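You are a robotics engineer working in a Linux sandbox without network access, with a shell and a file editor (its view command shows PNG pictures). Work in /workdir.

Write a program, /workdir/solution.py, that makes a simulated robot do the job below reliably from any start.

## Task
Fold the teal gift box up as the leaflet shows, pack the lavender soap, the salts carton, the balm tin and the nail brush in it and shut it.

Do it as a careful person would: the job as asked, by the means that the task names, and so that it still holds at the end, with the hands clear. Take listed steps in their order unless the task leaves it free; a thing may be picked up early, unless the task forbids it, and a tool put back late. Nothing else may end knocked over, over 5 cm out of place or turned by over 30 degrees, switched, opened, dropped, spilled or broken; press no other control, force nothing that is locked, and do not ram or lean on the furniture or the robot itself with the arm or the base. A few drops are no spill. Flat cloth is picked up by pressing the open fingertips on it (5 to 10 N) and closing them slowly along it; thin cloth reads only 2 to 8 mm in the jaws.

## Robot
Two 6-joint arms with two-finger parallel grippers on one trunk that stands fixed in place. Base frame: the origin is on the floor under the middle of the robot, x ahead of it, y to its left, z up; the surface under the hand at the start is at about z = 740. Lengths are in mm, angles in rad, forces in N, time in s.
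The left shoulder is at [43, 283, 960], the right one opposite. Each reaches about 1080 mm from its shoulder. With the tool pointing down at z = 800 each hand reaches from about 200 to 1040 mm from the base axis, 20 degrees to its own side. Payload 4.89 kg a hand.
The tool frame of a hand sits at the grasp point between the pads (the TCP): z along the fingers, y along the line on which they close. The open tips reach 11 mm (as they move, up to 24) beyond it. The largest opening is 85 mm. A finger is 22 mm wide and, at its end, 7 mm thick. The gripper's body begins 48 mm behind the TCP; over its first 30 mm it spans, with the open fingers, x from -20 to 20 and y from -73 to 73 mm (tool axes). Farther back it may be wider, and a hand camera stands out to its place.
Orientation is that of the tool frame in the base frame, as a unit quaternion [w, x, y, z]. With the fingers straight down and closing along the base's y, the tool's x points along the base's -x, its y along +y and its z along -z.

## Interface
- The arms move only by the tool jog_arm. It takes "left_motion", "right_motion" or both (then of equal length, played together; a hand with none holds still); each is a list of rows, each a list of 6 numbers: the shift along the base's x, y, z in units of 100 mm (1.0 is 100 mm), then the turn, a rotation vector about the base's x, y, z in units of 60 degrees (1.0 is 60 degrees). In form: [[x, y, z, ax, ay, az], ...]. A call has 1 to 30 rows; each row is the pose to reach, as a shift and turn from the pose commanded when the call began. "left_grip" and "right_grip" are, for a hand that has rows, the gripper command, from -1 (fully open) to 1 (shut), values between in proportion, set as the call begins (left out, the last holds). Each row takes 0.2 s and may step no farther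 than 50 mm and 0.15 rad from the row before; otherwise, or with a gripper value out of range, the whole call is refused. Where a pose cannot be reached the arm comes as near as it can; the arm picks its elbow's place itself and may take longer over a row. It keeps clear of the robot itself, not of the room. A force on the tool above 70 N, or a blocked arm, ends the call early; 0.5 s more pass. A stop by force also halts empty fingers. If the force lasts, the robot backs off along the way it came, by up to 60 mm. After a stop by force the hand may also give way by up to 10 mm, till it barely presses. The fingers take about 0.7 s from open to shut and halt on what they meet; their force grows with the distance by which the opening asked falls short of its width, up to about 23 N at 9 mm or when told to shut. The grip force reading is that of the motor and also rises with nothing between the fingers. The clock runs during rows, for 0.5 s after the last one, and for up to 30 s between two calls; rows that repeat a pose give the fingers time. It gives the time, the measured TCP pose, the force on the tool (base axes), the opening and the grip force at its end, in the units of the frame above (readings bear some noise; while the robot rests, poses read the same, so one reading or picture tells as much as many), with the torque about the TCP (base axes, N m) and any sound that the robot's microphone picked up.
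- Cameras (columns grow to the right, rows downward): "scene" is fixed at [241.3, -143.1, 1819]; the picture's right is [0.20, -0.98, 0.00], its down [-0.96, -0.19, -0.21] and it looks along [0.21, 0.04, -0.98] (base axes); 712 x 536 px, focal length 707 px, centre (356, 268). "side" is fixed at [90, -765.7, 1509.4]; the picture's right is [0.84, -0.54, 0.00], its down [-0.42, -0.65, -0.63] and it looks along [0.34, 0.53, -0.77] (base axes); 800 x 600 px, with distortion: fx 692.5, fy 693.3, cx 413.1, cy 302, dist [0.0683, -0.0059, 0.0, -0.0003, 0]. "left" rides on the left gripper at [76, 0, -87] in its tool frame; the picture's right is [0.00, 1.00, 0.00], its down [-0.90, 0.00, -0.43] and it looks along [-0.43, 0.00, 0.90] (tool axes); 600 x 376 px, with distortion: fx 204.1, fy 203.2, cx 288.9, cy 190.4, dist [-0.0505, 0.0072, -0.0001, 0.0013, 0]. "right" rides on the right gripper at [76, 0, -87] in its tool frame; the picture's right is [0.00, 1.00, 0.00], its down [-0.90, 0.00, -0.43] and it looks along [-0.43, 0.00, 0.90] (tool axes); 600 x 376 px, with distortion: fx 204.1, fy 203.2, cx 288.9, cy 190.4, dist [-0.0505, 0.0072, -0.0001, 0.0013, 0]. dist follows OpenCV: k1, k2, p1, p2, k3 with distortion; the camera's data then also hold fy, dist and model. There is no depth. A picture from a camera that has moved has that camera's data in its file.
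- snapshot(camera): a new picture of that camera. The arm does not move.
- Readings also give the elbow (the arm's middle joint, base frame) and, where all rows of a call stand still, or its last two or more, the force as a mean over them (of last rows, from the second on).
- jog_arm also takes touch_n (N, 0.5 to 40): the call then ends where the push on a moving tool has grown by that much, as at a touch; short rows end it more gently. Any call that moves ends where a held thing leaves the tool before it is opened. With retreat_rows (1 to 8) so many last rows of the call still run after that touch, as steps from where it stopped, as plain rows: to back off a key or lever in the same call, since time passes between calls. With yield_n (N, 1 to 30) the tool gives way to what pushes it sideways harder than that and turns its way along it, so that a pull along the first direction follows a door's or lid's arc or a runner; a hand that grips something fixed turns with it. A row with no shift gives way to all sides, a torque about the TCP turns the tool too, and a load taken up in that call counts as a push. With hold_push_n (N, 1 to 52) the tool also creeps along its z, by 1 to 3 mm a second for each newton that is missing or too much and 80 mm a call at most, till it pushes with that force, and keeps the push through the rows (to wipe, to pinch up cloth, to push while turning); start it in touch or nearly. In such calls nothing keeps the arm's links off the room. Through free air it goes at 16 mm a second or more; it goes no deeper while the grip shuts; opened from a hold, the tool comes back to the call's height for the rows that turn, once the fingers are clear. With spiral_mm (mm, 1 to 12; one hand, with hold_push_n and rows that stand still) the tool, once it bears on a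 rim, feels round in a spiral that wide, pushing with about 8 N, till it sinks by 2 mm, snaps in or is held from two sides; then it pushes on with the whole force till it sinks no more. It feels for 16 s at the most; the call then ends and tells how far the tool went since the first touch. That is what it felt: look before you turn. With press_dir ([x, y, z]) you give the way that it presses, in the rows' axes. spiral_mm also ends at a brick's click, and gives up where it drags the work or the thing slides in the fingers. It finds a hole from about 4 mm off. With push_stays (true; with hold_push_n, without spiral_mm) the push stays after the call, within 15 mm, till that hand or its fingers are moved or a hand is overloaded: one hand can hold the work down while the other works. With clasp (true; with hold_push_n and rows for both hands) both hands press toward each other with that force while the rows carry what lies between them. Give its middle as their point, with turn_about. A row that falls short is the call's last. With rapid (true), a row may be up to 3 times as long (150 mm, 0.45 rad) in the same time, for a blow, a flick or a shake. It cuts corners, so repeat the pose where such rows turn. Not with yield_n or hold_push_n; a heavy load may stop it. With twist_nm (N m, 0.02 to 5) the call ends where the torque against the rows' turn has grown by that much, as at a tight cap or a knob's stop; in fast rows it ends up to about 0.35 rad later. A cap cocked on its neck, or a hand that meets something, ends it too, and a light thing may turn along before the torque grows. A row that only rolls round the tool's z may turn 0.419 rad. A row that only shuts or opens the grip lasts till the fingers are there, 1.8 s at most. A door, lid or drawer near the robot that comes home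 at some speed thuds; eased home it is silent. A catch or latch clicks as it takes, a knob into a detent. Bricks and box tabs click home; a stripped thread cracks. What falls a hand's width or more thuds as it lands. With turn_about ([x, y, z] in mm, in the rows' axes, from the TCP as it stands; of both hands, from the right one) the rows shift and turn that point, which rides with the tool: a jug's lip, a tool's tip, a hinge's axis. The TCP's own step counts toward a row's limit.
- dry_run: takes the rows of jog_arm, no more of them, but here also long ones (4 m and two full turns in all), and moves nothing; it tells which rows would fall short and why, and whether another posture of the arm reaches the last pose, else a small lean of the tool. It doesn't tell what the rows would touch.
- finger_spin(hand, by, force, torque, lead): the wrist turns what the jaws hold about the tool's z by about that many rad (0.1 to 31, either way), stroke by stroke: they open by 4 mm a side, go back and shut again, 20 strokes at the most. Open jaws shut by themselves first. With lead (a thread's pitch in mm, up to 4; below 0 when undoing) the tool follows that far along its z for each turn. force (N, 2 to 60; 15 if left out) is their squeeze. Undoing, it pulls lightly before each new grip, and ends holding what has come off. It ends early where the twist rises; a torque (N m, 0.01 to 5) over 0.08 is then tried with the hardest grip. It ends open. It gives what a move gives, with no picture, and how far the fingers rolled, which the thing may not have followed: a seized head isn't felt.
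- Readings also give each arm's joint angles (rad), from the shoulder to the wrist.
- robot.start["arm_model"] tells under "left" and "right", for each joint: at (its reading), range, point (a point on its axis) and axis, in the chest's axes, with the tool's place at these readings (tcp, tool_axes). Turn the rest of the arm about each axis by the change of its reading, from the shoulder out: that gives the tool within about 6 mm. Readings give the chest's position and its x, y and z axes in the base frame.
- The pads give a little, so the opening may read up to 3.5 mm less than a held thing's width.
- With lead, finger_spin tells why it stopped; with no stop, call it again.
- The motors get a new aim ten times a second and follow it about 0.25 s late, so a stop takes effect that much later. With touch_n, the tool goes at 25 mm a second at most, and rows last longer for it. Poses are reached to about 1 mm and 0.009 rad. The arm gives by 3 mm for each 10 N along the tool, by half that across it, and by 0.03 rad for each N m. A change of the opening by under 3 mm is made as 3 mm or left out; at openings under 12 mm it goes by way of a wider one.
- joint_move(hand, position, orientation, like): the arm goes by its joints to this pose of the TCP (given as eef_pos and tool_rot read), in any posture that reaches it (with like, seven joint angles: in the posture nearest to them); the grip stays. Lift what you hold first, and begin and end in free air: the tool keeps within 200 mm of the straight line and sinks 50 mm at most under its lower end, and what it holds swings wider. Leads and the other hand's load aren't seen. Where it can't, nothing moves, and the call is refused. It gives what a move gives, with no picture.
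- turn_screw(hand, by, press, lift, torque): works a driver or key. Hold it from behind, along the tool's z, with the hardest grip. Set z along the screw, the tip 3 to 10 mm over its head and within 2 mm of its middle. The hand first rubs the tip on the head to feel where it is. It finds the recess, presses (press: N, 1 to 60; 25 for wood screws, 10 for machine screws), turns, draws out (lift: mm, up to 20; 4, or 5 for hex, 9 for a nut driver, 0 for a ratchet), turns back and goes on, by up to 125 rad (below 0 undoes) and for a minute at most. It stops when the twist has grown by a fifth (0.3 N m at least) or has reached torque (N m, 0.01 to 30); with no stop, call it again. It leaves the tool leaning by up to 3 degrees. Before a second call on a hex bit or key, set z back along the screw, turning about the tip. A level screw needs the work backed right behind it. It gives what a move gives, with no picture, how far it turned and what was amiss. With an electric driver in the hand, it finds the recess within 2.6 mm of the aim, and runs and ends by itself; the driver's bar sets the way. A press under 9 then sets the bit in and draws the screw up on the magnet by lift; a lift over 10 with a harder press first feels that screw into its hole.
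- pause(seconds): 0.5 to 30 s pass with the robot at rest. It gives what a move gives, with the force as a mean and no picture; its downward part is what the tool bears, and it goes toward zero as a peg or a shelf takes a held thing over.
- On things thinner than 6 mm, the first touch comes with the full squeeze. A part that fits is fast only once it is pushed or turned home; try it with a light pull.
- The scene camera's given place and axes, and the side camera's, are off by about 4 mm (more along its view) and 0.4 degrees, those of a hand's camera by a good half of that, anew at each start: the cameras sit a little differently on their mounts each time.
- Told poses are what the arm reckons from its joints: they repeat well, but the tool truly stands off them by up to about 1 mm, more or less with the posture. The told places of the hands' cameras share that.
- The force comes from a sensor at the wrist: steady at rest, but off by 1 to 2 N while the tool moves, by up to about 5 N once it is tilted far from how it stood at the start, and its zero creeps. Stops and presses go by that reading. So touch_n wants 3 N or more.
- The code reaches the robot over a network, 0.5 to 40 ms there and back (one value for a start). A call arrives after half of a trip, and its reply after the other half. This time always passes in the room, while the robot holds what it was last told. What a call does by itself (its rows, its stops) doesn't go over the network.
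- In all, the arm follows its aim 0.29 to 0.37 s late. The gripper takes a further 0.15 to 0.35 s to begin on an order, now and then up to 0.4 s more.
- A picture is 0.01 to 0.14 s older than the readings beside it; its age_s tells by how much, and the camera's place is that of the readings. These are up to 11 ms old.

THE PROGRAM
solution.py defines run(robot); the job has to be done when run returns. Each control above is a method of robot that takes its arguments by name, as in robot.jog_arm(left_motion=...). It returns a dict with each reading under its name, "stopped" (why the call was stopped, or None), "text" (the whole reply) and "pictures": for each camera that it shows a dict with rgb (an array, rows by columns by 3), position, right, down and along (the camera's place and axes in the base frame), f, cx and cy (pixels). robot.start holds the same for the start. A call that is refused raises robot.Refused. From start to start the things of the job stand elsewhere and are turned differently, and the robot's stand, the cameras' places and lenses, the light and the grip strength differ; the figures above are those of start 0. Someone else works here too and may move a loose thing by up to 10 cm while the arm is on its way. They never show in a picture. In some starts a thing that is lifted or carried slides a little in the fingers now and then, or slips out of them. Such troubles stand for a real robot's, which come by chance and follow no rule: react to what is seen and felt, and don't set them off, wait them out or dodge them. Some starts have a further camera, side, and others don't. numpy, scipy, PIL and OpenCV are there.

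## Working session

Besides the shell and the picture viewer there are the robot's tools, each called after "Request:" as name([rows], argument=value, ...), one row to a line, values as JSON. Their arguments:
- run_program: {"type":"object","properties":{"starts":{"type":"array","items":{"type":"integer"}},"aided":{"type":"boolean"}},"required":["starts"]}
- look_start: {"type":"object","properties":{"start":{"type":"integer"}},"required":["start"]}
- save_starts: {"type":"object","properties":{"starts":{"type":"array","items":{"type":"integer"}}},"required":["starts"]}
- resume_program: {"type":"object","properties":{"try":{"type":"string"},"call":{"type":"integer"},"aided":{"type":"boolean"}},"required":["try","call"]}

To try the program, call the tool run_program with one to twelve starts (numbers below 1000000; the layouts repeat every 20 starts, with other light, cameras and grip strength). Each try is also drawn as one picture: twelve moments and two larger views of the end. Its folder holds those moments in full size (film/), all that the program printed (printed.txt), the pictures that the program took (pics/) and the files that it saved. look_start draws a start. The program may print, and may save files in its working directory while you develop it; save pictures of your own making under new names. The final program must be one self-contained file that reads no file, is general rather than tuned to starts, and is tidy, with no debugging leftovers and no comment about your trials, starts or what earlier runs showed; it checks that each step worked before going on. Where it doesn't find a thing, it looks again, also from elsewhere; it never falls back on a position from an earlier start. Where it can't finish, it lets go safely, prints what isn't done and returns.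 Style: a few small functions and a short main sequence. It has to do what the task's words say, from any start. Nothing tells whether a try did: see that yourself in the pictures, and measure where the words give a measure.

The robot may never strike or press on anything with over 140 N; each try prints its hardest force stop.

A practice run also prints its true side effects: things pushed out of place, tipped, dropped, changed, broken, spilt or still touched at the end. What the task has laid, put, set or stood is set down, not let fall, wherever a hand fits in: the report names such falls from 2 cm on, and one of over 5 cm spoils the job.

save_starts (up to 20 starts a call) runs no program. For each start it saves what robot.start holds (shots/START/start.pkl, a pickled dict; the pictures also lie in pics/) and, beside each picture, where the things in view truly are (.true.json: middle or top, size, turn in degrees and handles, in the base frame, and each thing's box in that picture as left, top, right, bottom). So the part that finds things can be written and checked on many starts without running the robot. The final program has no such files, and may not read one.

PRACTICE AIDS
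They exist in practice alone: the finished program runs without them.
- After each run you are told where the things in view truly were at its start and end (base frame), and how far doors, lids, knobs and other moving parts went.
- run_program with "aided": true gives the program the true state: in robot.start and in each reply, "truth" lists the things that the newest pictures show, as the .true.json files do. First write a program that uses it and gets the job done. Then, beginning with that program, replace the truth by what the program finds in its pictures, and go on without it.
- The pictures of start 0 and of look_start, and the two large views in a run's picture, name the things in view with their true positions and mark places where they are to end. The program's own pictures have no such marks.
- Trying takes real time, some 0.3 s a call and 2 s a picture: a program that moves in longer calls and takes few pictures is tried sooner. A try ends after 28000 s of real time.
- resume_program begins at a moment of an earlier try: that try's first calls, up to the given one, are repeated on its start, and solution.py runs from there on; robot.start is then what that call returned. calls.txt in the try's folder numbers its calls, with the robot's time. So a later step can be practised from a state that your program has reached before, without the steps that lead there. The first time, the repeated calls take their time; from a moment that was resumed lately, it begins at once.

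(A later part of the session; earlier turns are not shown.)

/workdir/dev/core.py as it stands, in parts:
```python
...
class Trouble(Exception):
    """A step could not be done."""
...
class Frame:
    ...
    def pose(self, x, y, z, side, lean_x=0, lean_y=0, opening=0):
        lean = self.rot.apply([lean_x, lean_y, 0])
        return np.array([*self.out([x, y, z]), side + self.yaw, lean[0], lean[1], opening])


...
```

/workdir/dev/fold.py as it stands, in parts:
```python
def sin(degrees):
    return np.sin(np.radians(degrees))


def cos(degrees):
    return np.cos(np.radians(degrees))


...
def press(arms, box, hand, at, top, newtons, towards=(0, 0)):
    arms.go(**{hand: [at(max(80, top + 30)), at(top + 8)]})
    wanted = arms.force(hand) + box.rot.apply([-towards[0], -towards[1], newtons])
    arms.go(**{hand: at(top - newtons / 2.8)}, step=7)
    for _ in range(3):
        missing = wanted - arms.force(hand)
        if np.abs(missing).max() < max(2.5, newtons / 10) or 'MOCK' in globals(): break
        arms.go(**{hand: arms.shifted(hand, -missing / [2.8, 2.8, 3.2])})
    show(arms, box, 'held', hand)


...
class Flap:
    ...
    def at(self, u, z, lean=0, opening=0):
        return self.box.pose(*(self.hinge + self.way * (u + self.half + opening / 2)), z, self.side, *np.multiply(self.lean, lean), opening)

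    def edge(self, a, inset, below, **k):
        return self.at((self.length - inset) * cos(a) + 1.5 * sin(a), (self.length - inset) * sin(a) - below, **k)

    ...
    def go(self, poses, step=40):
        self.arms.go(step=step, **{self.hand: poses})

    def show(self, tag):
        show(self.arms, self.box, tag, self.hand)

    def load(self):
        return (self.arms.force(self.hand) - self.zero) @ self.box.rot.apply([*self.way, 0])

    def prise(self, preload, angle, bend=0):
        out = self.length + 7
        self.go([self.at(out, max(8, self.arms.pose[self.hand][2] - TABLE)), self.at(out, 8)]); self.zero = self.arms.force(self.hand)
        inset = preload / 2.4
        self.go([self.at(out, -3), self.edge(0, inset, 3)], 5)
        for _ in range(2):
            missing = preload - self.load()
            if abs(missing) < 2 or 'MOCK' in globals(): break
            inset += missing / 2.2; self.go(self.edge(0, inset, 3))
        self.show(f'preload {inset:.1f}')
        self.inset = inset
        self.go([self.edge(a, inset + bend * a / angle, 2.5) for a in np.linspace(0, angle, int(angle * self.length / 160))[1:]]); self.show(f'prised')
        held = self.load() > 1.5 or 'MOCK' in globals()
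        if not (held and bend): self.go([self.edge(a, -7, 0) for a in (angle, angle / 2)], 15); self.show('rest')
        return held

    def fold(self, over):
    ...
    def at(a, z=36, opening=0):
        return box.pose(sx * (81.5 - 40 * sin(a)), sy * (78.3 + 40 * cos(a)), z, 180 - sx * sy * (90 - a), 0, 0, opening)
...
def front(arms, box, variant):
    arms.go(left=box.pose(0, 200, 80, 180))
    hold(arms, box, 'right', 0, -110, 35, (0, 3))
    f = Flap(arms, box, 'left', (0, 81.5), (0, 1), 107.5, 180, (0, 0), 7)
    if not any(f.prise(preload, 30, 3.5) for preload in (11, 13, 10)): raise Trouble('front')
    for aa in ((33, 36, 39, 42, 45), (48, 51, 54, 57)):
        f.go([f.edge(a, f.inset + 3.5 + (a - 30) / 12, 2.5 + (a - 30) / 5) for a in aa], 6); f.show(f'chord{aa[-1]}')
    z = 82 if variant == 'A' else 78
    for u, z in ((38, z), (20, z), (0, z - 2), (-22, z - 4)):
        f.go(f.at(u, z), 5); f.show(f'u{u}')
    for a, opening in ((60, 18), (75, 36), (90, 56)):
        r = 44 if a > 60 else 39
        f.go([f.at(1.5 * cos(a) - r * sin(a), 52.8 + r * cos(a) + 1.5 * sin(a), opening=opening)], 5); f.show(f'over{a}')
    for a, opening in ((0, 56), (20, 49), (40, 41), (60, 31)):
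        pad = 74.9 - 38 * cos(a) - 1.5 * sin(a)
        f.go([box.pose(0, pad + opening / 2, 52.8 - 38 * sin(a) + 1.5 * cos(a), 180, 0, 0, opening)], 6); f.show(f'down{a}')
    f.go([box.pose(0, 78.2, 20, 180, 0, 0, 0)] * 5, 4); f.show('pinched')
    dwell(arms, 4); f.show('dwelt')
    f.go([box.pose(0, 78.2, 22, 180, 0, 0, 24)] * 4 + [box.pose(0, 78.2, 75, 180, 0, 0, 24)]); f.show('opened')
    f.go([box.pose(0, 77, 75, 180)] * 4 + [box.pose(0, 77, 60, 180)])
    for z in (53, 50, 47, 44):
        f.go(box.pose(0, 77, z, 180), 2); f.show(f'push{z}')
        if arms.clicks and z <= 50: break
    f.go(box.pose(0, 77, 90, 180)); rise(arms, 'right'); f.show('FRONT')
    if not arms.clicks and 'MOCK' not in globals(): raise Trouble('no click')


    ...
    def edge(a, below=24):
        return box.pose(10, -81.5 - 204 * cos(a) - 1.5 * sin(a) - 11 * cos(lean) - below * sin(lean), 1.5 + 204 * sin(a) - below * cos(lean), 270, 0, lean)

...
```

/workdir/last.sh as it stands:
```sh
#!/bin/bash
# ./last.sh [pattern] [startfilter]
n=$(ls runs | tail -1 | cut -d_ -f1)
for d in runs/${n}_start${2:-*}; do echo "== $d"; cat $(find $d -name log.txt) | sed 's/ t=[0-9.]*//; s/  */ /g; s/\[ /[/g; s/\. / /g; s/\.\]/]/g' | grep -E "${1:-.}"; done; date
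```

Request:
run_program(starts=[0,12,10,7], aided=true)

```text
start 0: the program ran to its end; ended at 234 s after 109 calls; force stops 0; side effects: none; picture: runs/014_start0/film.png
truly, at the start (base frame, mm): teal gift box middle [458.0, -221.0, 741.0], turned 164.0 degrees; lavender soap middle [563.0, 76.0, 750.0], turned 14.0 degrees; teal gift box inside top [458.0, -222.0, 743.0], turned 164.0 degrees; salts carton middle [561.0, 228.0, 750.0], turned -148.0 degrees; balm tin middle [410.0, 77.0, 749.0], turned 114.0 degrees; nail brush middle [436.0, 153.0, 750.0], turned -154.0 degrees; gift box leaflet middle [756.0, 49.0, 873.0], turned -86.0 degrees; boat leaflet middle [751.0, -440.0, 873.0], turned 90.0 degrees; teal gift box left side middle [561.0, -250.0, 741.0], turned to -0.0 degrees (shut 90.0, open 0.0); teal gift box left back ear middle [531.0, -353.0, 741.0], turned to 0.0 degrees (shut 90.0, open 0.0); teal gift box left front ear middle [591.0, -147.0, 741.0], turned to -0.0 degrees (shut 90.0, open 0.0); teal gift box back wall middle [428.0, -324.0, 741.0], turned to -0.0 degrees (shut 90.0, open 0.0); teal gift box left lid wing middle [492.0, -452.0, 741.0], turned to 0.0 degrees (shut 90.0, open 0.0); teal gift box inner wall middle [504.0, -62.0, 741.0], turned to -0.0 degrees (shut 90.0, open 0.0); teal gift box front wall middle [488.0, -117.0, 741.0], turned to -0.0 degrees (shut 90.0, open 0.0); teal gift box wall top middle [496.0, -90.0, 741.0], turned to -0.0 degrees (shut 90.0, open 0.0)
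truly, at the end (base frame, mm): teal gift box middle [461.0, -220.0, 742.0], turned 177.0 degrees; lavender soap middle [563.0, 76.0, 750.0], turned 14.0 degrees; teal gift box inside top [461.0, -222.0, 743.0], turned 177.0 degrees; salts carton middle [561.0, 228.0, 750.0], turned -148.0 degrees; balm tin middle [410.0, 77.0, 749.0], turned 114.0 degrees; nail brush middle [436.0, 153.0, 750.0], turned -154.0 degrees; teal gift box right back ear middle [404.0, -296.0, 767.0], turned to 89.9 degrees (shut 90.0, open 0.0); teal gift box left back ear middle [510.0, -301.0, 767.0], turned to 89.4 degrees (shut 90.0, open 0.0); teal gift box right front ear middle [412.0, -140.0, 768.0], turned to 89.8 degrees (shut 90.0, open 0.0); teal gift box left front ear middle [517.0, -145.0, 768.0], turned to 89.7 degrees (shut 90.0, open 0.0); teal gift box back wall middle [455.0, -327.0, 741.0], turned to 0.1 degrees (shut 90.0, open 0.0); teal gift box front wall middle [466.0, -113.0, 742.0], turned to -0.6 degrees (shut 90.0, open 0.0); teal gift box right side middle [379.0, -216.0, 767.0], turned to 89.0 degrees (shut 90.0, open 0.0); teal gift box left side middle [542.0, -224.0, 767.0], turned to 89.7 degrees (shut 90.0, open 0.0); teal gift box wall top middle [468.0, -84.0, 742.0], turned to 6.9 degrees (shut 90.0, open 0.0); teal gift box lid middle [450.0, -429.0, 741.0], turned to -0.0 degrees (shut 90.0, open 0.0)
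truly, parts that move: teal gift box left side turns from 90 (shut) to 0 (open) degrees: -0 at the start, -0 to 154.6 on the way, 89.7 at the end; teal gift box left back ear turns from 90 (shut) to 0 (open) degrees: 0 at the start, -57.8 to 153.1 on the way, 89.4 at the end; teal gift box left front ear turns from 90 (shut) to 0 (open) degrees: -0 at the start, -57.8 to 153.6 on the way, 89.7 at the end; teal gift box back wall turns from 90 (shut) to 0 (open) degrees: -0 at the start, -0.6 to 0.2 on the way, 0.1 at the end; teal gift box left lid wing turns from 90 (shut) to 0 (open) degrees: 0 at the start, 0 to 0.1 on the way, 0.1 at the end; teal gift box inner wall turns from 90 (shut) to 0 (open) degrees: -0 at the start, -1.5 to 14.3 on the way, -1.4 at the end; teal gift box front wall turns from 90 (shut) to 0 (open) degrees: -0 at the start, -0.8 to 10.1 on the way, -0.6 at the end; teal gift box wall top turns from 90 (shut) to 0 (open) degrees: -0 at the start, -0.1 to 21.9 on the way, 6.9 at the end

start 12: the program ran to its end; ended at 207 s after 93 calls; force stops 1, the hardest at 70 N; side effects: none; picture: runs/014_start12/film.png
truly, at the start (base frame, mm): teal gift box middle [332.0, -205.0, 741.0], turned 175.0 degrees; lavender soap middle [485.0, 184.0, 750.0], turned -102.0 degrees; teal gift box inside top [332.0, -206.0, 743.0], turned 175.0 degrees; salts carton middle [384.0, 204.0, 750.0], turned 163.0 degrees; balm tin middle [277.0, 190.0, 749.0], turned 50.0 degrees; nail brush middle [439.0, 45.0, 750.0], turned 36.0 degrees; boat leaflet middle [651.0, -440.0, 873.0], turned 90.0 degrees; teal gift box left side middle [439.0, -214.0, 741.0], turned to -0.0 degrees (shut 90.0, open 0.0); gift box leaflet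 middle [656.0, 26.0, 873.0], turned -90.0 degrees; teal gift box left back ear middle [430.0, -320.0, 741.0], turned to 0.0 degrees (shut 90.0, open 0.0); teal gift box left front ear middle [447.0, -106.0, 741.0], turned to -0.0 degrees (shut 90.0, open 0.0); boat hull middle [855.0, -220.0, 764.0], turned 90.0 degrees; teal gift box left lid wing middle [411.0, -424.0, 741.0], turned to 0.0 degrees (shut 90.0, open 0.0); teal gift box back wall middle [323.0, -312.0, 741.0], turned to -0.0 degrees (shut 90.0, open 0.0); boat funnel middle [905.0, 115.0, 762.0], turned 90.0 degrees; teal gift box front wall middle [341.0, -98.0, 741.0], turned to -0.0 degrees (shut 90.0, open 0.0)
truly, at the end (base frame, mm): teal gift box middle [405.0, -208.0, 742.0], turned 180.0 degrees; lavender soap middle [485.0, 184.0, 750.0], turned -102.0 degrees; teal gift box inside top [405.0, -209.0, 743.0], turned 180.0 degrees; salts carton middle [384.0, 204.0, 750.0], turned 163.0 degrees; balm tin middle [277.0, 190.0, 749.0], turned 50.0 degrees; nail brush middle [439.0, 45.0, 750.0], turned 36.0 degrees; teal gift box left back ear middle [458.0, -286.0, 767.0], turned to 89.8 degrees (shut 90.0, open 0.0); teal gift box right back ear middle [352.0, -286.0, 767.0], turned to 90.0 degrees (shut 90.0, open 0.0); teal gift box back wall middle [405.0, -315.0, 741.0], turned to -0.0 degrees (shut 90.0, open 0.0); teal gift box lid middle [405.0, -417.0, 741.0], turned to 0.0 degrees (shut 90.0, open 0.0); teal gift box left side middle [487.0, -208.0, 767.0], turned to 89.5 degrees (shut 90.0, open 0.0); teal gift box right side middle [324.0, -208.0, 767.0], turned to 89.8 degrees (shut 90.0, open 0.0); teal gift box left lid wing middle [502.0, -420.0, 742.0], turned to 0.1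 degrees (shut 90.0, open 0.0); teal gift box right lid wing middle [308.0, -420.0, 742.0], turned to 0.1 degrees (shut 90.0, open 0.0); teal gift box inner wall middle [406.0, -43.0, 742.0], turned to 0.1 degrees (shut 90.0, open 0.0); teal gift box wall top middle [406.0, -72.0, 742.0], turned to -0.1 degrees (shut 90.0, open 0.0)
truly, parts that move: teal gift box left side turns from 90 (shut) to 0 (open) degrees: -0 at the start, -0 to 154.5 on the way, 89.5 at the end; teal gift box left back ear turns from 90 (shut) to 0 (open) degrees: 0 at the start, -57.7 to 153.9 on the way, 89.8 at the end; teal gift box left front ear turns from 90 (shut) to 0 (open) degrees: -0 at the start, -57.8 to 154 on the way, 89.6 at the end; teal gift box left lid wing turns from 90 (shut) to 0 (open) degrees: 0 at the start, 0 to 0.1 on the way, 0.1 at the end; teal gift box back wall turns from 90 (shut) to 0 (open) degrees: -0 at the start, -1.7 to -0 on the way, -0 at the end; teal gift box front wall turns from 90 (shut) to 0 (open) degrees: -0 at the start, -0 to 0.4 on the way, 0.2 at the end; teal gift box inner wall turns from 90 (shut) to 0 (open) degrees: -0 at the start, -0 to 0.1 on the way, 0.1 at the end; teal gift box wall top turns from 90 (shut) to 0 (open) degrees: -0 at the start, -0.1 to -0 on the way, -0.1 at the end

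start 10: the program ran to its end; ended at 249 s after 118 calls; force stops 0; side effects: none; picture: runs/014_start10/film.png
truly, at the start (base frame, mm): teal gift box middle [382.0, -195.0, 741.0], turned 165.0 degrees; lavender soap middle [353.0, 91.0, 750.0], turned 167.0 degrees; teal gift box inside top [381.0, -197.0, 743.0], turned 165.0 degrees; salts carton middle [252.0, 95.0, 750.0], turned -26.0 degrees; balm tin middle [469.0, 108.0, 749.0], turned 48.0 degrees; nail brush middle [320.0, 213.0, 750.0], turned -22.0 degrees; boat leaflet middle [651.0, -440.0, 873.0], turned 90.0 degrees; teal gift box left back ear middle [458.0, -325.0, 741.0], turned to 0.0 degrees (shut 90.0, open 0.0); teal gift box left side middle [485.0, -222.0, 741.0], turned to -0.0 degrees (shut 90.0, open 0.0); gift box leaflet middle [648.0, 68.0, 873.0], turned -90.0 degrees; teal gift box left lid wing middle [421.0, -425.0, 741.0], turned to 0.0 degrees (shut 90.0, open 0.0); teal gift box back wall middle [354.0, -299.0, 741.0], turned to -0.0 degrees (shut 90.0, open 0.0); teal gift box left front ear middle [513.0, -118.0, 741.0], turned to -0.0 degrees (shut 90.0, open 0.0); teal gift box lid middle [328.0, -397.0, 741.0], turned to 0.0 degrees (shut 90.0, open 0.0); teal gift box front wall middle [409.0, -91.0, 741.0], turned to -0.0 degrees (shut 90.0, open 0.0); teal gift box wall top middle [416.0, -63.0, 741.0], turned to -0.0 degrees (shut 90.0, open 0.0)
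truly, at the end (base frame, mm): teal gift box middle [406.0, -196.0, 742.0], turned 179.0 degrees; lavender soap middle [353.0, 91.0, 750.0], turned 167.0 degrees; teal gift box inside top [406.0, -198.0, 743.0], turned 179.0 degrees; salts carton middle [252.0, 95.0, 750.0], turned -26.0 degrees; balm tin middle [469.0, 108.0, 749.0], turned 48.0 degrees; nail brush middle [320.0, 213.0, 750.0], turned -22.0 degrees; teal gift box right back ear middle [352.0, -274.0, 767.0], turned to 89.8 degrees (shut 90.0, open 0.0); teal gift box left back ear middle [458.0, -275.0, 767.0], turned to 89.8 degrees (shut 90.0, open 0.0); teal gift box left front ear middle [460.0, -119.0, 768.0], turned to 89.7 degrees (shut 90.0, open 0.0); teal gift box right front ear middle [355.0, -118.0, 768.0], turned to 90.1 degrees (shut 90.0, open 0.0); teal gift box back wall middle [405.0, -304.0, 742.0], turned to 0.1 degrees (shut 90.0, open 0.0); teal gift box front wall middle [408.0, -89.0, 742.0], turned to -0.6 degrees (shut 90.0, open 0.0); teal gift box left side middle [488.0, -197.0, 767.0], turned to 89.4 degrees (shut 90.0, open 0.0); teal gift box right side middle [324.0, -195.0, 767.0], turned to 89.2 degrees (shut 90.0, open 0.0); teal gift box wall top middle [408.0, -60.0, 742.0], turned to 6.1 degrees (shut 90.0, open 0.0); teal gift box lid middle [404.0, -406.0, 741.0], turned to 0.0 degrees (shut 90.0, open 0.0)
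truly, parts that move: teal gift box left back ear turns from 90 (shut) to 0 (open) degrees: 0 at the start, -56 to 154 on the way, 89.8 at the end; teal gift box left side turns from 90 (shut) to 0 (open) degrees: -0 at the start, -0 to 154.1 on the way, 89.4 at the end; teal gift box left lid wing turns from 90 (shut) to 0 (open) degrees: 0 at the start, 0 to 0.1 on the way, 0.1 at the end; teal gift box back wall turns from 90 (shut) to 0 (open) degrees: -0 at the start, -1.1 to 0.1 on the way, 0.1 at the end; teal gift box left front ear turns from 90 (shut) to 0 (open) degrees: -0 at the start, -56 to 154.1 on the way, 89.7 at the end; teal gift box lid turns from 90 (shut) to 0 (open) degrees: 0 at the start, 0 to 0.9 on the way, 0 at the end; teal gift box front wall turns from 90 (shut) to 0 (open) degrees: -0 at the start, -0.7 to 9.3 on the way, -0.6 at the end; teal gift box wall top turns from 90 (shut) to 0 (open) degrees: -0 at the start, -0.1 to 23.5 on the way, 6.1 at the end

start 7: the program ran to its end; ended at 240 s after 116 calls; force stops 0; side effects: none; picture: runs/014_start7/film.png
truly, at the start (base frame, mm): teal gift box middle [413.0, -136.0, 741.0], turned 160.0 degrees; lavender soap middle [539.0, 167.0, 750.0], turned -66.0 degrees; teal gift box inside top [413.0, -137.0, 743.0], turned 160.0 degrees; salts carton middle [402.0, 297.0, 750.0], turned 46.0 degrees; balm tin middle [336.0, 150.0, 749.0], turned 70.0 degrees; nail brush middle [322.0, 352.0, 750.0], turned 101.0 degrees; teal gift box left front ear middle [550.0, -71.0, 741.0], turned to -0.0 degrees (shut 90.0, open 0.0); gift box leaflet middle [705.0, 125.0, 873.0], turned -92.0 degrees; teal gift box left side middle [514.0, -172.0, 741.0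], turned to -0.0 degrees (shut 90.0, open 0.0); teal gift box wall top middle [459.0, -8.0, 741.0], turned to -0.0 degrees (shut 90.0, open 0.0); teal gift box front wall middle [449.0, -35.0, 741.0], turned to -0.0 degrees (shut 90.0, open 0.0); teal gift box inner wall middle [469.0, 19.0, 741.0], turned to -0.0 degrees (shut 90.0, open 0.0); boat leaflet middle [701.0, -340.0, 873.0], turned 90.0 degrees; teal gift box left back ear middle [478.0, -272.0, 741.0], turned to 0.0 degrees (shut 90.0, open 0.0); teal gift box right front ear middle [349.0, 2.0, 741.0], turned to -0.0 degrees (shut 90.0, open 0.0); teal gift box back wall middle [377.0, -237.0, 741.0], turned to -0.0 degrees (shut 90.0, open 0.0)
truly, at the end (base frame, mm): teal gift box middle [436.0, -137.0, 742.0], turned 179.0 degrees; lavender soap middle [539.0, 167.0, 750.0], turned -66.0 degrees; teal gift box inside top [436.0, -139.0, 743.0], turned 179.0 degrees; salts carton middle [402.0, 297.0, 750.0], turned 46.0 degrees; balm tin middle [336.0, 150.0, 749.0], turned 70.0 degrees; nail brush middle [322.0, 352.0, 750.0], turned 101.0 degrees; teal gift box right back ear middle [381.0, -214.0, 767.0], turned to 90.1 degrees (shut 90.0, open 0.0); teal gift box left back ear middle [488.0, -217.0, 768.0], turned to 89.4 degrees (shut 90.0, open 0.0); teal gift box left front ear middle [490.0, -60.0, 768.0], turned to 90.0 degrees (shut 90.0, open 0.0); teal gift box right front ear middle [385.0, -57.0, 768.0], turned to 89.7 degrees (shut 90.0, open 0.0); teal gift box back wall middle [433.0, -244.0, 741.0], turned to 0.2 degrees (shut 90.0, open 0.0); teal gift box front wall middle [438.0, -30.0, 742.0], turned to -0.7 degrees (shut 90.0, open 0.0); teal gift box left side middle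 [518.0, -139.0, 767.0], turned to 88.4 degrees (shut 90.0, open 0.0); teal gift box right side middle [354.0, -135.0, 767.0], turned to 89.8 degrees (shut 90.0, open 0.0); teal gift box wall top middle [439.0, -1.0, 742.0], turned to 5.2 degrees (shut 90.0, open 0.0); teal gift box lid middle [431.0, -346.0, 741.0], turned to 0.0 degrees (shut 90.0, open 0.0)
truly, parts that move: teal gift box left front ear turns from 90 (shut) to 0 (open) degrees: -0 at the start, -50.6 to 154.2 on the way, 90 at the end; teal gift box left side turns from 90 (shut) to 0 (open) degrees: -0 at the start, -0 to 152.5 on the way, 88.4 at the end; teal gift box wall top turns from 90 (shut) to 0 (open) degrees: -0 at the start, -0.1 to 20.8 on the way, 5.2 at the end; teal gift box front wall turns from 90 (shut) to 0 (open) degrees: -0 at the start, -0.9 to 10.9 on the way, -0.7 at the end; teal gift box inner wall turns from 90 (shut) to 0 (open) degrees: -0 at the start, -1.5 to 14.4 on the way, -1.5 at the end; teal gift box left back ear turns from 90 (shut) to 0 (open) degrees: 0 at the start, -50.5 to 153.5 on the way, 89.4 at the end; teal gift box right front ear turns from 90 (shut) to 0 (open) degrees: -0 at the start, -59.7 to 153.7 on the way, 89.7 at the end; teal gift box back wall turns from 90 (shut) to 0 (open) degrees: -0 at the start, -1.9 to 0.2 on the way, 0.2 at the end
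```

```bash
cd /workdir; for s in 0 12 10 7; do ./last.sh 'TROUBLE|stopped|reach|heard|FOLDED|FRONT|BACK|SHUT' $s | cut -c1-220; done
```

```text
== runs/014_start0
[FOLDED] #18 l:117,36,80 F-1,0,0 ls=89 lfe=-28 lbe=-28
[FOLDED] #34 l:-118,36,80 F0,0,0 rs=90 ls=89 rfe=-30 rbe=-30 lbe=-28 lfe=-28
[FRONT] #107 l:-0,76,90 F0,-1,0 rbe=90 rfe=90 lbe=89 lfe=90 top=7 rs=89 ls=90
TROUBLE front no click
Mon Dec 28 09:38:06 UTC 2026
== runs/014_start12
[FOLDED] #24 l:117,36,80 F0,0,0 ls=89 lfe=-29 lbe=-29
[FOLDED] #41 l:-118,36,80 F1,0,0 rs=90 ls=89 rfe=-31 rbe=-31 lbe=-29 lfe=-29
 #91 ['stopped in row 3 (right hand): the force on the tool passed its limit at 70 N (the readings are from after the stop); the commanded pose is now the measured one'] [0.2, -0.4, -0.2] [-0.9, 1.0, 0.9]
TROUBLE front the arm was stopped: stopped in row 3 (right hand): the force on the tool passed its limit at 70 N (the readings are from after the stop); the commanded pose is now the measured one
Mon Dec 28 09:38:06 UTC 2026
== runs/014_start10
[FOLDED] #19 l:118,35,80 F0,0,-1 ls=89 lfe=-27 lbe=-27
[FOLDED] #36 l:-118,35,80 F0,0,-1 rs=90 ls=89 rfe=-30 rbe=-30 lbe=-27 lfe=-27
[FRONT] #116 l:-0,77,90 F0,0,0 rbe=90 lfe=90 lbe=90 rfe=90 top=6 iw=-2 ls=89
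TROUBLE front no click
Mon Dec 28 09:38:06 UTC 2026
== runs/014_start7
[FOLDED] #18 l:117,36,80 F1,1,0 ls=88 lfe=-24 lbe=-24
[FOLDED] #35 l:-118,36,81 F2,1,0 rs=90 ls=88 rfe=-30 rbe=-30 lbe=-24 lfe=-24
[FRONT] #114 l:0,77,90 F1,1,0 rbe=90 lbe=89 lfe=90 rfe=90 top=5 iw=-2 ls=88
TROUBLE front no click
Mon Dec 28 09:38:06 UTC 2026
```

```bash
cd /workdir && for s in 0 10 7; do ./last.sh . $s | tac | sed -n '1,/held\]/p' | tac | sed '/u20/q' | cut -c1-200; done; ./last.sh . 12 | tail -8 | cut -c1-150
```

```text
[held] #81 r:-0,-109,5 F-3,-1,33
[preload 4.6] #83 l:-0,195,-1 F0,9,6
[prised] #84 l:-0,178,47 F0,6,2 iw=14 top=22 fw=10
[chord45] #85 l:-0,159,64 F-1,0,0 iw=-2 top=7 fw=-1
[chord57] #86 l:-0,143,74 F0,0,0
[u38] #87 l:-0,126,83 F0,0,0
[u20] #88 l:-1,108,82 F0,0,0
[held] #89 r:-0,-110,5 F-1,-2,36
[preload 6.1] #92 l:-0,193,-1 F-2,10,6
[prised] #93 l:-0,176,47 F0,6,1 iw=14 top=24 fw=9
[chord45] #94 l:-0,158,63 F0,1,0 iw=-2 top=6 fw=-1
[chord57] #95 l:-1,142,72 F0,1,0
[u38] #96 l:-0,127,78 F0,1,0
[u20] #97 l:-0,109,79 F0,1,0
[held] #87 r:-1,-109,6 F-2,-1,34
[preload 5.6] #90 l:-0,194,-1 F-1,11,6
[prised] #91 l:-0,177,47 F1,7,1 iw=14 top=21 fw=11
[chord45] #92 l:-0,159,64 F1,1,0 iw=-2 top=5 fw=-1
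[chord57] #93 l:-0,143,73 F2,2,0
[u38] #94 l:0,128,78 F0,1,0
[u20] #95 l:-1,110,78 F0,1,-1
[EAR] #80 l:-42,79,80 F0,-1,0 w26 rfe=90 rs=90 lfe=90
[grip] #82 l:-82,-118,36 F0,-2,0 w3 rbe=0
[ear60] #83 l:-47,-98,36 F0,-2,-1 w3 rbe=60
[over] #85 l:-64,-42,36 F2,-1,0 w3 rbe=154
[EAR] #87 l:-42,-77,80 F0,0,0 w26 rbe=90 rs=90 lbe=90 ls=90 rfe=90
 #91 ['stopped in row 3 (right hand): the force on the tool passed its limit at 70 N (the readings are from after the stop); the commanded pose is now
TROUBLE front the arm was stopped: stopped in row 3 (right hand): the force on the tool passed its limit at 70 N (the readings are from after the stop
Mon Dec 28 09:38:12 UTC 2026
```

```bash
cd /workdir
python3 - <<'E'
s=open('dev/fold.py').read()
s=s.replace("arms.go(**{hand: at(top - newtons / 2.8)}, step=7)","arms.go(**{hand: at(top - newtons / 3)}, step=3.5)").replace("at(top + 8)]","at(top + 5)]")
a=s.index("    f = Flap(arms, box, 'left', (0, 81.5), (0, 1), 107.5"); b=s.index("    for a, opening in ((60, 18)")
s=s[:a]+'''    f = Flap(arms, box, 'left', (0, 81.5), (0, 1), 107.5, 180, (0, 0), 7)
    end = Flap(arms, box, 'left', (0, 132.8), (0, 1), 56.2, 180, (0, 0), 7)

    def corner(u, z, lean):
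        return box.pose(0, 81.5 + u + 7 * cos(lean), z - 7 * sin(lean), 180, 0, lean)
    for preload in (15, 13, 17) if variant == 'A' else (13, 15, 11):
        end.prise(preload, 48); f.zero = end.zero
        f.go(corner(114, 4.5, 15), 10)
        for way in ([(104, 4.5, 15), (101, 10, 22), (97, 20, 28)], [(89, 33, 30), (79, 43, 30), (66, 50, 30)]):
            f.go([corner(*w) for w in way], 3); f.show(f'plough{way[-1][0]}')
        if f.load() > 1 or 'MOCK' in globals(): break
        f.go([corner(66, 80, 0), corner(114, 80, 0)])
    else: raise Trouble('front')
    for w in ((40, 56, 25), (20, 63, 12), (0, 71, 0), (-22, 77, 0)):
        f.go(corner(*w), 5); f.show(f'u{w[0]}')
'''+s[b:]
s=s.replace('''        self.inset = inset
        self.go([self.edge(a, inset + bend * a / angle, 2.5)''','''        self.go([self.edge(a, inset, 2.5)''').replace("if not (held and bend): self.go","self.go").replace("angle, bend=0):","angle):")
open('dev/fold.py','w').write(s)
E
cat dev/core.py dev/dbg.py dev/fold.py dev/e7.py > solution.py; WARN=25 python3 dev/mock.py 0,12 | grep -v -E 'boat|gift'
```

```text
--- start 0 edge 305 calls 200 time 422.6
--- start 12 edge 205 calls 208 time 436.6
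  near_wing:343 fold:245 #110 arms 23 w3/upper
```

Request:
run_program(starts=[0,12,10,7], aided=true)

```text
start 0: the program ran to its end; ended at 243 s after 115 calls; force stops 0; side effects: none; picture: runs/015_start0/film.png
truly, at the start (base frame, mm): teal gift box middle [458.0, -221.0, 741.0], turned 164.0 degrees; lavender soap middle [563.0, 76.0, 750.0], turned 14.0 degrees; teal gift box inside top [458.0, -222.0, 743.0], turned 164.0 degrees; salts carton middle [561.0, 228.0, 750.0], turned -148.0 degrees; balm tin middle [410.0, 77.0, 749.0], turned 114.0 degrees; nail brush middle [436.0, 153.0, 750.0], turned -154.0 degrees; gift box leaflet middle [756.0, 49.0, 873.0], turned -86.0 degrees; boat leaflet middle [751.0, -440.0, 873.0], turned 90.0 degrees; teal gift box left side middle [561.0, -250.0, 741.0], turned to -0.0 degrees (shut 90.0, open 0.0); teal gift box left back ear middle [531.0, -353.0, 741.0], turned to 0.0 degrees (shut 90.0, open 0.0); teal gift box left front ear middle [591.0, -147.0, 741.0], turned to -0.0 degrees (shut 90.0, open 0.0); teal gift box back wall middle [428.0, -324.0, 741.0], turned to -0.0 degrees (shut 90.0, open 0.0); teal gift box left lid wing middle [492.0, -452.0, 741.0], turned to 0.0 degrees (shut 90.0, open 0.0); teal gift box inner wall middle [504.0, -62.0, 741.0], turned to -0.0 degrees (shut 90.0, open 0.0); teal gift box front wall middle [488.0, -117.0, 741.0], turned to -0.0 degrees (shut 90.0, open 0.0); teal gift box wall top middle [496.0, -90.0, 741.0], turned to -0.0 degrees (shut 90.0, open 0.0)
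truly, at the end (base frame, mm): teal gift box middle [461.0, -221.0, 742.0], turned 177.0 degrees; lavender soap middle [563.0, 76.0, 750.0], turned 14.0 degrees; teal gift box inside top [461.0, -223.0, 743.0], turned 177.0 degrees; salts carton middle [561.0, 228.0, 750.0], turned -148.0 degrees; balm tin middle [410.0, 77.0, 749.0], turned 114.0 degrees; nail brush middle [436.0, 153.0, 750.0], turned -154.0 degrees; teal gift box right back ear middle [403.0, -296.0, 767.0], turned to 89.6 degrees (shut 90.0, open 0.0); teal gift box left back ear middle [510.0, -302.0, 767.0], turned to 89.7 degrees (shut 90.0, open 0.0); teal gift box right front ear middle [413.0, -140.0, 768.0], turned to 89.6 degrees (shut 90.0, open 0.0); teal gift box left front ear middle [517.0, -145.0, 768.0], turned to 89.7 degrees (shut 90.0, open 0.0); teal gift box back wall middle [455.0, -328.0, 741.0], turned to 0.1 degrees (shut 90.0, open 0.0); teal gift box inner wall middle [469.0, -65.0, 761.0], turned to 50.0 degrees (shut 90.0, open 0.0); teal gift box front wall middle [467.0, -114.0, 742.0], turned to -0.5 degrees (shut 90.0, open 0.0); teal gift box right side middle [379.0, -217.0, 767.0], turned to 89.2 degrees (shut 90.0, open 0.0); teal gift box left side middle [542.0, -225.0, 767.0], turned to 89.8 degrees (shut 90.0, open 0.0); teal gift box wall top middle [468.0, -85.0, 742.0], turned to -0.3 degrees (shut 90.0, open 0.0)
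truly, parts that move: teal gift box left side turns from 90 (shut) to 0 (open) degrees: -0 at the start, -0 to 154.8 on the way, 89.8 at the end; teal gift box left back ear turns from 90 (shut) to 0 (open) degrees: 0 at the start, -58.4 to 153.7 on the way, 89.7 at the end; teal gift box left front ear turns from 90 (shut) to 0 (open) degrees: -0 at the start, -58.5 to 153.9 on the way, 89.7 at the end; teal gift box back wall turns from 90 (shut) to 0 (open) degrees: -0 at the start, -0.8 to 0.4 on the way, 0.1 at the end; teal gift box left lid wing turns from 90 (shut) to 0 (open) degrees: 0 at the start, 0 to 0.1 on the way, 0.1 at the end; teal gift box inner wall turns from 90 (shut) to 0 (open) degrees: -0 at the start, -0 to 84.5 on the way, 50 at the end; teal gift box front wall turns from 90 (shut) to 0 (open) degrees: -0 at the start, -0.5 to 11.2 on the way, -0.5 at the end; teal gift box wall top turns from 90 (shut) to 0 (open) degrees: -0 at the start, -0.9 to 13.9 on the way, -0.3 at the end

start 12: the program ran to its end; ended at 271 s after 130 calls; force stops 0; side effects: none; picture: runs/015_start12/film.png
truly, at the start (base frame, mm): teal gift box middle [332.0, -205.0, 741.0], turned 175.0 degrees; lavender soap middle [485.0, 184.0, 750.0], turned -102.0 degrees; teal gift box inside top [332.0, -206.0, 743.0], turned 175.0 degrees; salts carton middle [384.0, 204.0, 750.0], turned 163.0 degrees; balm tin middle [277.0, 190.0, 749.0], turned 50.0 degrees; nail brush middle [439.0, 45.0, 750.0], turned 36.0 degrees; boat leaflet middle [651.0, -440.0, 873.0], turned 90.0 degrees; teal gift box left side middle [439.0, -214.0, 741.0], turned to -0.0 degrees (shut 90.0, open 0.0); gift box leaflet middle [656.0, 26.0,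 873.0], turned -90.0 degrees; teal gift box left back ear middle [430.0, -320.0, 741.0], turned to 0.0 degrees (shut 90.0, open 0.0); teal gift box left front ear middle [447.0, -106.0, 741.0], turned to -0.0 degrees (shut 90.0, open 0.0); boat hull middle [855.0, -220.0, 764.0], turned 90.0 degrees; teal gift box left lid wing middle [411.0, -424.0, 741.0], turned to 0.0 degrees (shut 90.0, open 0.0); teal gift box back wall middle [323.0, -312.0, 741.0], turned to -0.0 degrees (shut 90.0, open 0.0); boat funnel middle [905.0, 115.0, 762.0], turned 90.0 degrees; teal gift box front wall middle [341.0, -98.0, 741.0], turned to -0.0 degrees (shut 90.0, open 0.0)
truly, at the end (base frame, mm): teal gift box middle [407.0, -207.0, 742.0], turned 179.0 degrees; lavender soap middle [485.0, 184.0, 750.0], turned -102.0 degrees; teal gift box inside top [407.0, -209.0, 743.0], turned 179.0 degrees; salts carton middle [384.0, 204.0, 750.0], turned 163.0 degrees; balm tin middle [277.0, 190.0, 749.0], turned 50.0 degrees; nail brush middle [439.0, 45.0, 750.0], turned 36.0 degrees; teal gift box right back ear middle [353.0, -285.0, 768.0], turned to 89.7 degrees (shut 90.0, open 0.0); teal gift box left back ear middle [460.0, -286.0, 768.0], turned to 89.5 degrees (shut 90.0, open 0.0); teal gift box left front ear middle [461.0, -129.0, 768.0], turned to 89.9 degrees (shut 90.0, open 0.0); teal gift box right front ear middle [356.0, -128.0, 768.0], turned to 90.0 degrees (shut 90.0, open 0.0); teal gift box back wall middle [406.0, -314.0, 741.0], turned to 0.2 degrees (shut 90.0, open 0.0); teal gift box inner wall middle [409.0, -51.0, 760.0], turned to 49.6 degrees (shut 90.0, open 0.0); teal gift box front wall middle [409.0, -100.0, 742.0], turned to -0.7 degrees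 (shut 90.0, open 0.0); teal gift box left side middle [489.0, -208.0, 767.0], turned to 89.0 degrees (shut 90.0, open 0.0); teal gift box right side middle [325.0, -206.0, 767.0], turned to 89.0 degrees (shut 90.0, open 0.0); teal gift box wall top middle [409.0, -71.0, 742.0], turned to -0.6 degrees (shut 90.0, open 0.0)
truly, parts that move: teal gift box left side turns from 90 (shut) to 0 (open) degrees: -0 at the start, -0 to 153.6 on the way, 89 at the end; teal gift box left back ear turns from 90 (shut) to 0 (open) degrees: 0 at the start, -54.5 to 153.5 on the way, 89.5 at the end; teal gift box left front ear turns from 90 (shut) to 0 (open) degrees: -0 at the start, -54.5 to 154.2 on the way, 89.9 at the end; teal gift box left lid wing turns from 90 (shut) to 0 (open) degrees: 0 at the start, 0 to 0.1 on the way, 0.1 at the end; teal gift box back wall turns from 90 (shut) to 0 (open) degrees: -0 at the start, -2.7 to 0.2 on the way, 0.2 at the end; teal gift box front wall turns from 90 (shut) to 0 (open) degrees: -0 at the start, -0.8 to 10.8 on the way, -0.7 at the end; teal gift box inner wall turns from 90 (shut) to 0 (open) degrees: -0 at the start, -0 to 83.8 on the way, 49.6 at the end; teal gift box wall top turns from 90 (shut) to 0 (open) degrees: -0 at the start, -0.8 to 14 on the way, -0.6 at the end

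start 10: the program ran to its end; ended at 253 s after 115 calls; force stops 0; side effects: none; picture: runs/015_start10/film.png
truly, at the start (base frame, mm): teal gift box middle [382.0, -195.0, 741.0], turned 165.0 degrees; lavender soap middle [353.0, 91.0, 750.0], turned 167.0 degrees; teal gift box inside top [381.0, -197.0, 743.0], turned 165.0 degrees; salts carton middle [252.0, 95.0, 750.0], turned -26.0 degrees; balm tin middle [469.0, 108.0, 749.0], turned 48.0 degrees; nail brush middle [320.0, 213.0, 750.0], turned -22.0 degrees; boat leaflet middle [651.0, -440.0, 873.0], turned 90.0 degrees; teal gift box left back ear middle [458.0, -325.0, 741.0], turned to 0.0 degrees (shut 90.0, open 0.0); teal gift box left side middle [485.0, -222.0, 741.0], turned to -0.0 degrees (shut 90.0, open 0.0); gift box leaflet middle [648.0, 68.0, 873.0], turned -90.0 degrees; teal gift box left lid wing middle [421.0, -425.0, 741.0], turned to 0.0 degrees (shut 90.0, open 0.0); teal gift box back wall middle [354.0, -299.0, 741.0], turned to -0.0 degrees (shut 90.0, open 0.0); teal gift box left front ear middle [513.0, -118.0, 741.0], turned to -0.0 degrees (shut 90.0, open 0.0); teal gift box lid middle [328.0, -397.0, 741.0], turned to 0.0 degrees (shut 90.0, open 0.0); teal gift box front wall middle [409.0, -91.0, 741.0], turned to -0.0 degrees (shut 90.0, open 0.0); teal gift box wall top middle [416.0, -63.0, 741.0], turned to -0.0 degrees (shut 90.0, open 0.0)
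truly, at the end (base frame, mm): teal gift box middle [406.0, -197.0, 742.0], turned 179.0 degrees; lavender soap middle [353.0, 91.0, 750.0], turned 167.0 degrees; teal gift box inside top [406.0, -198.0, 743.0], turned 179.0 degrees; salts carton middle [252.0, 95.0, 750.0], turned -26.0 degrees; balm tin middle [469.0, 108.0, 749.0], turned 48.0 degrees; nail brush middle [320.0, 213.0, 750.0], turned -22.0 degrees; teal gift box right back ear middle [352.0, -274.0, 767.0], turned to 89.6 degrees (shut 90.0, open 0.0); teal gift box left back ear middle [459.0, -276.0, 767.0], turned to 89.8 degrees (shut 90.0, open 0.0); teal gift box left front ear middle [460.0, -119.0, 768.0], turned to 89.8 degrees (shut 90.0, open 0.0); teal gift box right front ear middle [355.0, -118.0, 767.0], turned to 90.0 degrees (shut 90.0, open 0.0); teal gift box back wall middle [405.0, -304.0, 742.0], turned to 0.0 degrees (shut 90.0, open 0.0); teal gift box inner wall middle [409.0, -43.0, 763.0], turned to 47.0 degrees (shut 90.0, open 0.0); teal gift box front wall middle [408.0, -89.0, 742.0], turned to -0.1 degrees (shut 90.0, open 0.0); teal gift box left side middle [488.0, -198.0, 767.0], turned to 89.0 degrees (shut 90.0, open 0.0); teal gift box right side middle [325.0, -195.0, 767.0], turned to 89.5 degrees (shut 90.0, open 0.0); teal gift box wall top middle [408.0, -60.0, 742.0], turned to 7.7 degrees (shut 90.0, open 0.0)
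truly, parts that move: teal gift box left back ear turns from 90 (shut) to 0 (open) degrees: 0 at the start, -54.4 to 154.2 on the way, 89.8 at the end; teal gift box left side turns from 90 (shut) to 0 (open) degrees: -0 at the start, -0 to 153.6 on the way, 89 at the end; teal gift box left lid wing turns from 90 (shut) to 0 (open) degrees: 0 at the start, 0 to 0.1 on the way, 0.1 at the end; teal gift box back wall turns from 90 (shut) to 0 (open) degrees: -0 at the start, -1.4 to 2.2 on the way, 0 at the end; teal gift box left front ear turns from 90 (shut) to 0 (open) degrees: -0 at the start, -54.4 to 154.3 on the way, 89.8 at the end; teal gift box lid turns from 90 (shut) to 0 (open) degrees: 0 at the start, 0 to 1.3 on the way, 0 at the end; teal gift box front wall turns from 90 (shut) to 0 (open) degrees: -0 at the start, -0.1 to 11.4 on the way, -0.1 at the end; teal gift box wall top turns from 90 (shut) to 0 (open) degrees: -0 at the start, -0.1 to 22.5 on the way, 7.7 at the end

start 7: the program ran to its end; ended at 245 s after 116 calls; force stops 0; side effects: none; picture: runs/015_start7/film.png
truly, at the start (base frame, mm): teal gift box middle [413.0, -136.0, 741.0], turned 160.0 degrees; lavender soap middle [539.0, 167.0, 750.0], turned -66.0 degrees; teal gift box inside top [413.0, -137.0, 743.0], turned 160.0 degrees; salts carton middle [402.0, 297.0, 750.0], turned 46.0 degrees; balm tin middle [336.0, 150.0, 749.0], turned 70.0 degrees; nail brush middle [322.0, 352.0, 750.0], turned 101.0 degrees; teal gift box left front ear middle [550.0, -71.0, 741.0], turned to -0.0 degrees (shut 90.0, open 0.0); gift box leaflet middle [705.0, 125.0, 873.0], turned -92.0 degrees; teal gift box left side middle [514.0, -172.0, 741.0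], turned to -0.0 degrees (shut 90.0, open 0.0); teal gift box wall top middle [459.0, -8.0, 741.0], turned to -0.0 degrees (shut 90.0, open 0.0); teal gift box front wall middle [449.0, -35.0, 741.0], turned to -0.0 degrees (shut 90.0, open 0.0); teal gift box inner wall middle [469.0, 19.0, 741.0], turned to -0.0 degrees (shut 90.0, open 0.0); boat leaflet middle [701.0, -340.0, 873.0], turned 90.0 degrees; teal gift box left back ear middle [478.0, -272.0, 741.0], turned to 0.0 degrees (shut 90.0, open 0.0); teal gift box right front ear middle [349.0, 2.0, 741.0], turned to -0.0 degrees (shut 90.0, open 0.0); teal gift box back wall middle [377.0, -237.0, 741.0], turned to -0.0 degrees (shut 90.0, open 0.0)
truly, at the end (base frame, mm): teal gift box middle [436.0, -137.0, 742.0], turned 179.0 degrees; lavender soap middle [539.0, 167.0, 750.0], turned -66.0 degrees; teal gift box inside top [436.0, -139.0, 743.0], turned 179.0 degrees; salts carton middle [402.0, 297.0, 750.0], turned 46.0 degrees; balm tin middle [336.0, 150.0, 749.0], turned 70.0 degrees; nail brush middle [322.0, 352.0, 750.0], turned 101.0 degrees; teal gift box right back ear middle [381.0, -214.0, 767.0], turned to 89.6 degrees (shut 90.0, open 0.0); teal gift box left back ear middle [488.0, -217.0, 768.0], turned to 89.4 degrees (shut 90.0, open 0.0); teal gift box left front ear middle [491.0, -60.0, 768.0], turned to 89.8 degrees (shut 90.0, open 0.0); teal gift box right front ear middle [385.0, -58.0, 768.0], turned to 89.7 degrees (shut 90.0, open 0.0); teal gift box back wall middle [433.0, -245.0, 742.0], turned to 0.2 degrees (shut 90.0, open 0.0); teal gift box inner wall middle [439.0, 15.0, 766.0], turned to 3.7 degrees (shut 90.0, open 0.0); teal gift box front wall middle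 [438.0, -30.0, 742.0], turned to -0.7 degrees (shut 90.0, open 0.0); teal gift box left side middle [518.0, -139.0, 767.0], turned to 88.1 degrees (shut 90.0, open 0.0); teal gift box right side middle [354.0, -135.0, 767.0], turned to 89.5 degrees (shut 90.0, open 0.0); teal gift box wall top middle [439.0, -2.0, 744.0], turned to 48.6 degrees (shut 90.0, open 0.0)
truly, parts that move: teal gift box left front ear turns from 90 (shut) to 0 (open) degrees: -0 at the start, -48.7 to 154.1 on the way, 89.8 at the end; teal gift box left side turns from 90 (shut) to 0 (open) degrees: -0 at the start, -0 to 152 on the way, 88.1 at the end; teal gift box wall top turns from 90 (shut) to 0 (open) degrees: -0 at the start, -0.1 to 96.5 on the way, 48.6 at the end; teal gift box front wall turns from 90 (shut) to 0 (open) degrees: -0 at the start, -0.9 to 10.6 on the way, -0.7 at the end; teal gift box inner wall turns from 90 (shut) to 0 (open) degrees: -0 at the start, -0 to 16.6 on the way, 3.7 at the end; teal gift box left back ear turns from 90 (shut) to 0 (open) degrees: 0 at the start, -48.6 to 153.3 on the way, 89.4 at the end; teal gift box right front ear turns from 90 (shut) to 0 (open) degrees: -0 at the start, -55.5 to 153.9 on the way, 89.7 at the end; teal gift box back wall turns from 90 (shut) to 0 (open) degrees: -0 at the start, -2.3 to 3.2 on the way, 0.2 at the end
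```

```bash
cd /workdir; for s in 0 12 10 7; do ./last.sh 'TROUBLE|stopped|reach|heard|FOLDED|FRONT|BACK|SHUT' $s | cut -c1-170 | tail -n +4; done
```

```text
[FRONT] #113 l:-0,77,90 F0,-1,0 rbe=90 rfe=90 lbe=90 lfe=90 iw=50 rs=89
TROUBLE front no click
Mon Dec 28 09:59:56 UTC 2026
[FRONT] #128 l:0,77,89 F1,0,0 rbe=90 lfe=90 lbe=90 rfe=90 iw=50 ls=89
TROUBLE front no click
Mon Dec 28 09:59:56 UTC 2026
[FRONT] #113 l:0,76,90 F0,1,0 rbe=90 lfe=90 lbe=90 rfe=90 iw=47 top=8 ls=89
TROUBLE front no click
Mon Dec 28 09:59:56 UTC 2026
[FRONT] #114 l:0,77,90 F0,1,0 rbe=90 lbe=89 lfe=90 rfe=90 iw=4 top=49 ls=88
TROUBLE front no click
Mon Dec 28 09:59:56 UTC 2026
```

```bash
cd /workdir && for s in 0 10 7; do ./last.sh . $s | tac | sed -n '1,/held\]/p' | tac | sed '/u0/q' | cut -c1-200; done; grep -n "" runs/015_start10/calls.txt | sed -n '82,90p'
```

```text
[held] #84 r:-0,-110,6 F-2,-1,33
[preload 8.0] #87 l:-0,193,-0 F-3,16,7
[prised] #88 l:0,177,36 F-2,13,9 iw=34 top=13
[rest] #89 l:0,198,26 F0,-1,1 iw=12 top=-1
[plough97] #91 l:-0,186,18 F0,7,2 iw=25 top=7
[plough66] #92 l:-0,154,47 F-1,4,1 iw=57 top=14 fw=6
[u40] #93 l:-0,128,54 F-1,3,0 iw=84 fw=11
[u20] #94 l:-0,109,62 F0,0,0 iw=53 fw=-0 top=-0
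[u0] #95 l:-0,88,72 F0,0,0 iw=50
[held] #85 r:-0,-110,5 F-1,-1,35
[preload 5.4] #87 l:0,194,-1 F-1,13,7
[prised] #88 l:0,177,37 F-1,10,6 iw=28 top=19
[rest] #89 l:0,197,26 F0,0,0 iw=8 top=4
[plough97] #91 l:0,187,18 F-1,8,2 iw=20 top=12
[plough66] #92 l:0,155,47 F-1,3,0 iw=48 top=22 fw=5
[u40] #93 l:0,129,53 F0,3,-1 iw=75 fw=11
[u20] #94 l:1,108,62 F1,2,-1 box(0,0,0) tilt2 bw=2 iw=94 top=19 fw=9
[u0] #95 l:0,89,71 F0,0,0 bw=-0 fw=-0 iw=47 top=8
[held] #86 r:-0,-110,6 F-2,-4,33
[preload 5.4] #88 l:0,194,-1 F2,12,6
[prised] #89 l:-0,178,36 F0,11,6 iw=17 top=29
[rest] #90 l:-1,199,26 F1,1,0 iw=2 top=9
[plough97] #92 l:-1,188,18 F1,7,3 iw=10 top=20
[plough66] #93 l:0,155,47 F2,5,2 iw=16 top=53 fw=3
[u40] #94 l:-0,129,53 F2,3,1 top=79 fw=8
[u20] #95 l:-0,110,62 F2,3,0 box(0,0,0) tilt3 bw=3 top=96 fw=11
[u0] #96 l:-0,89,71 F0,1,0 bw=0 iw=4 fw=-1 top=49
82:82 194.9 s jog_arm
83:83 196.6 s jog_arm
84:84 198.3 s jog_arm
85:85 199.2 s jog_arm
86:86 200.6 s jog_arm
87:87 202.5 s jog_arm
88:88 206.2 s jog_arm
89:89 207.5 s jog_arm
90:90 208.8 s jog_arm
```

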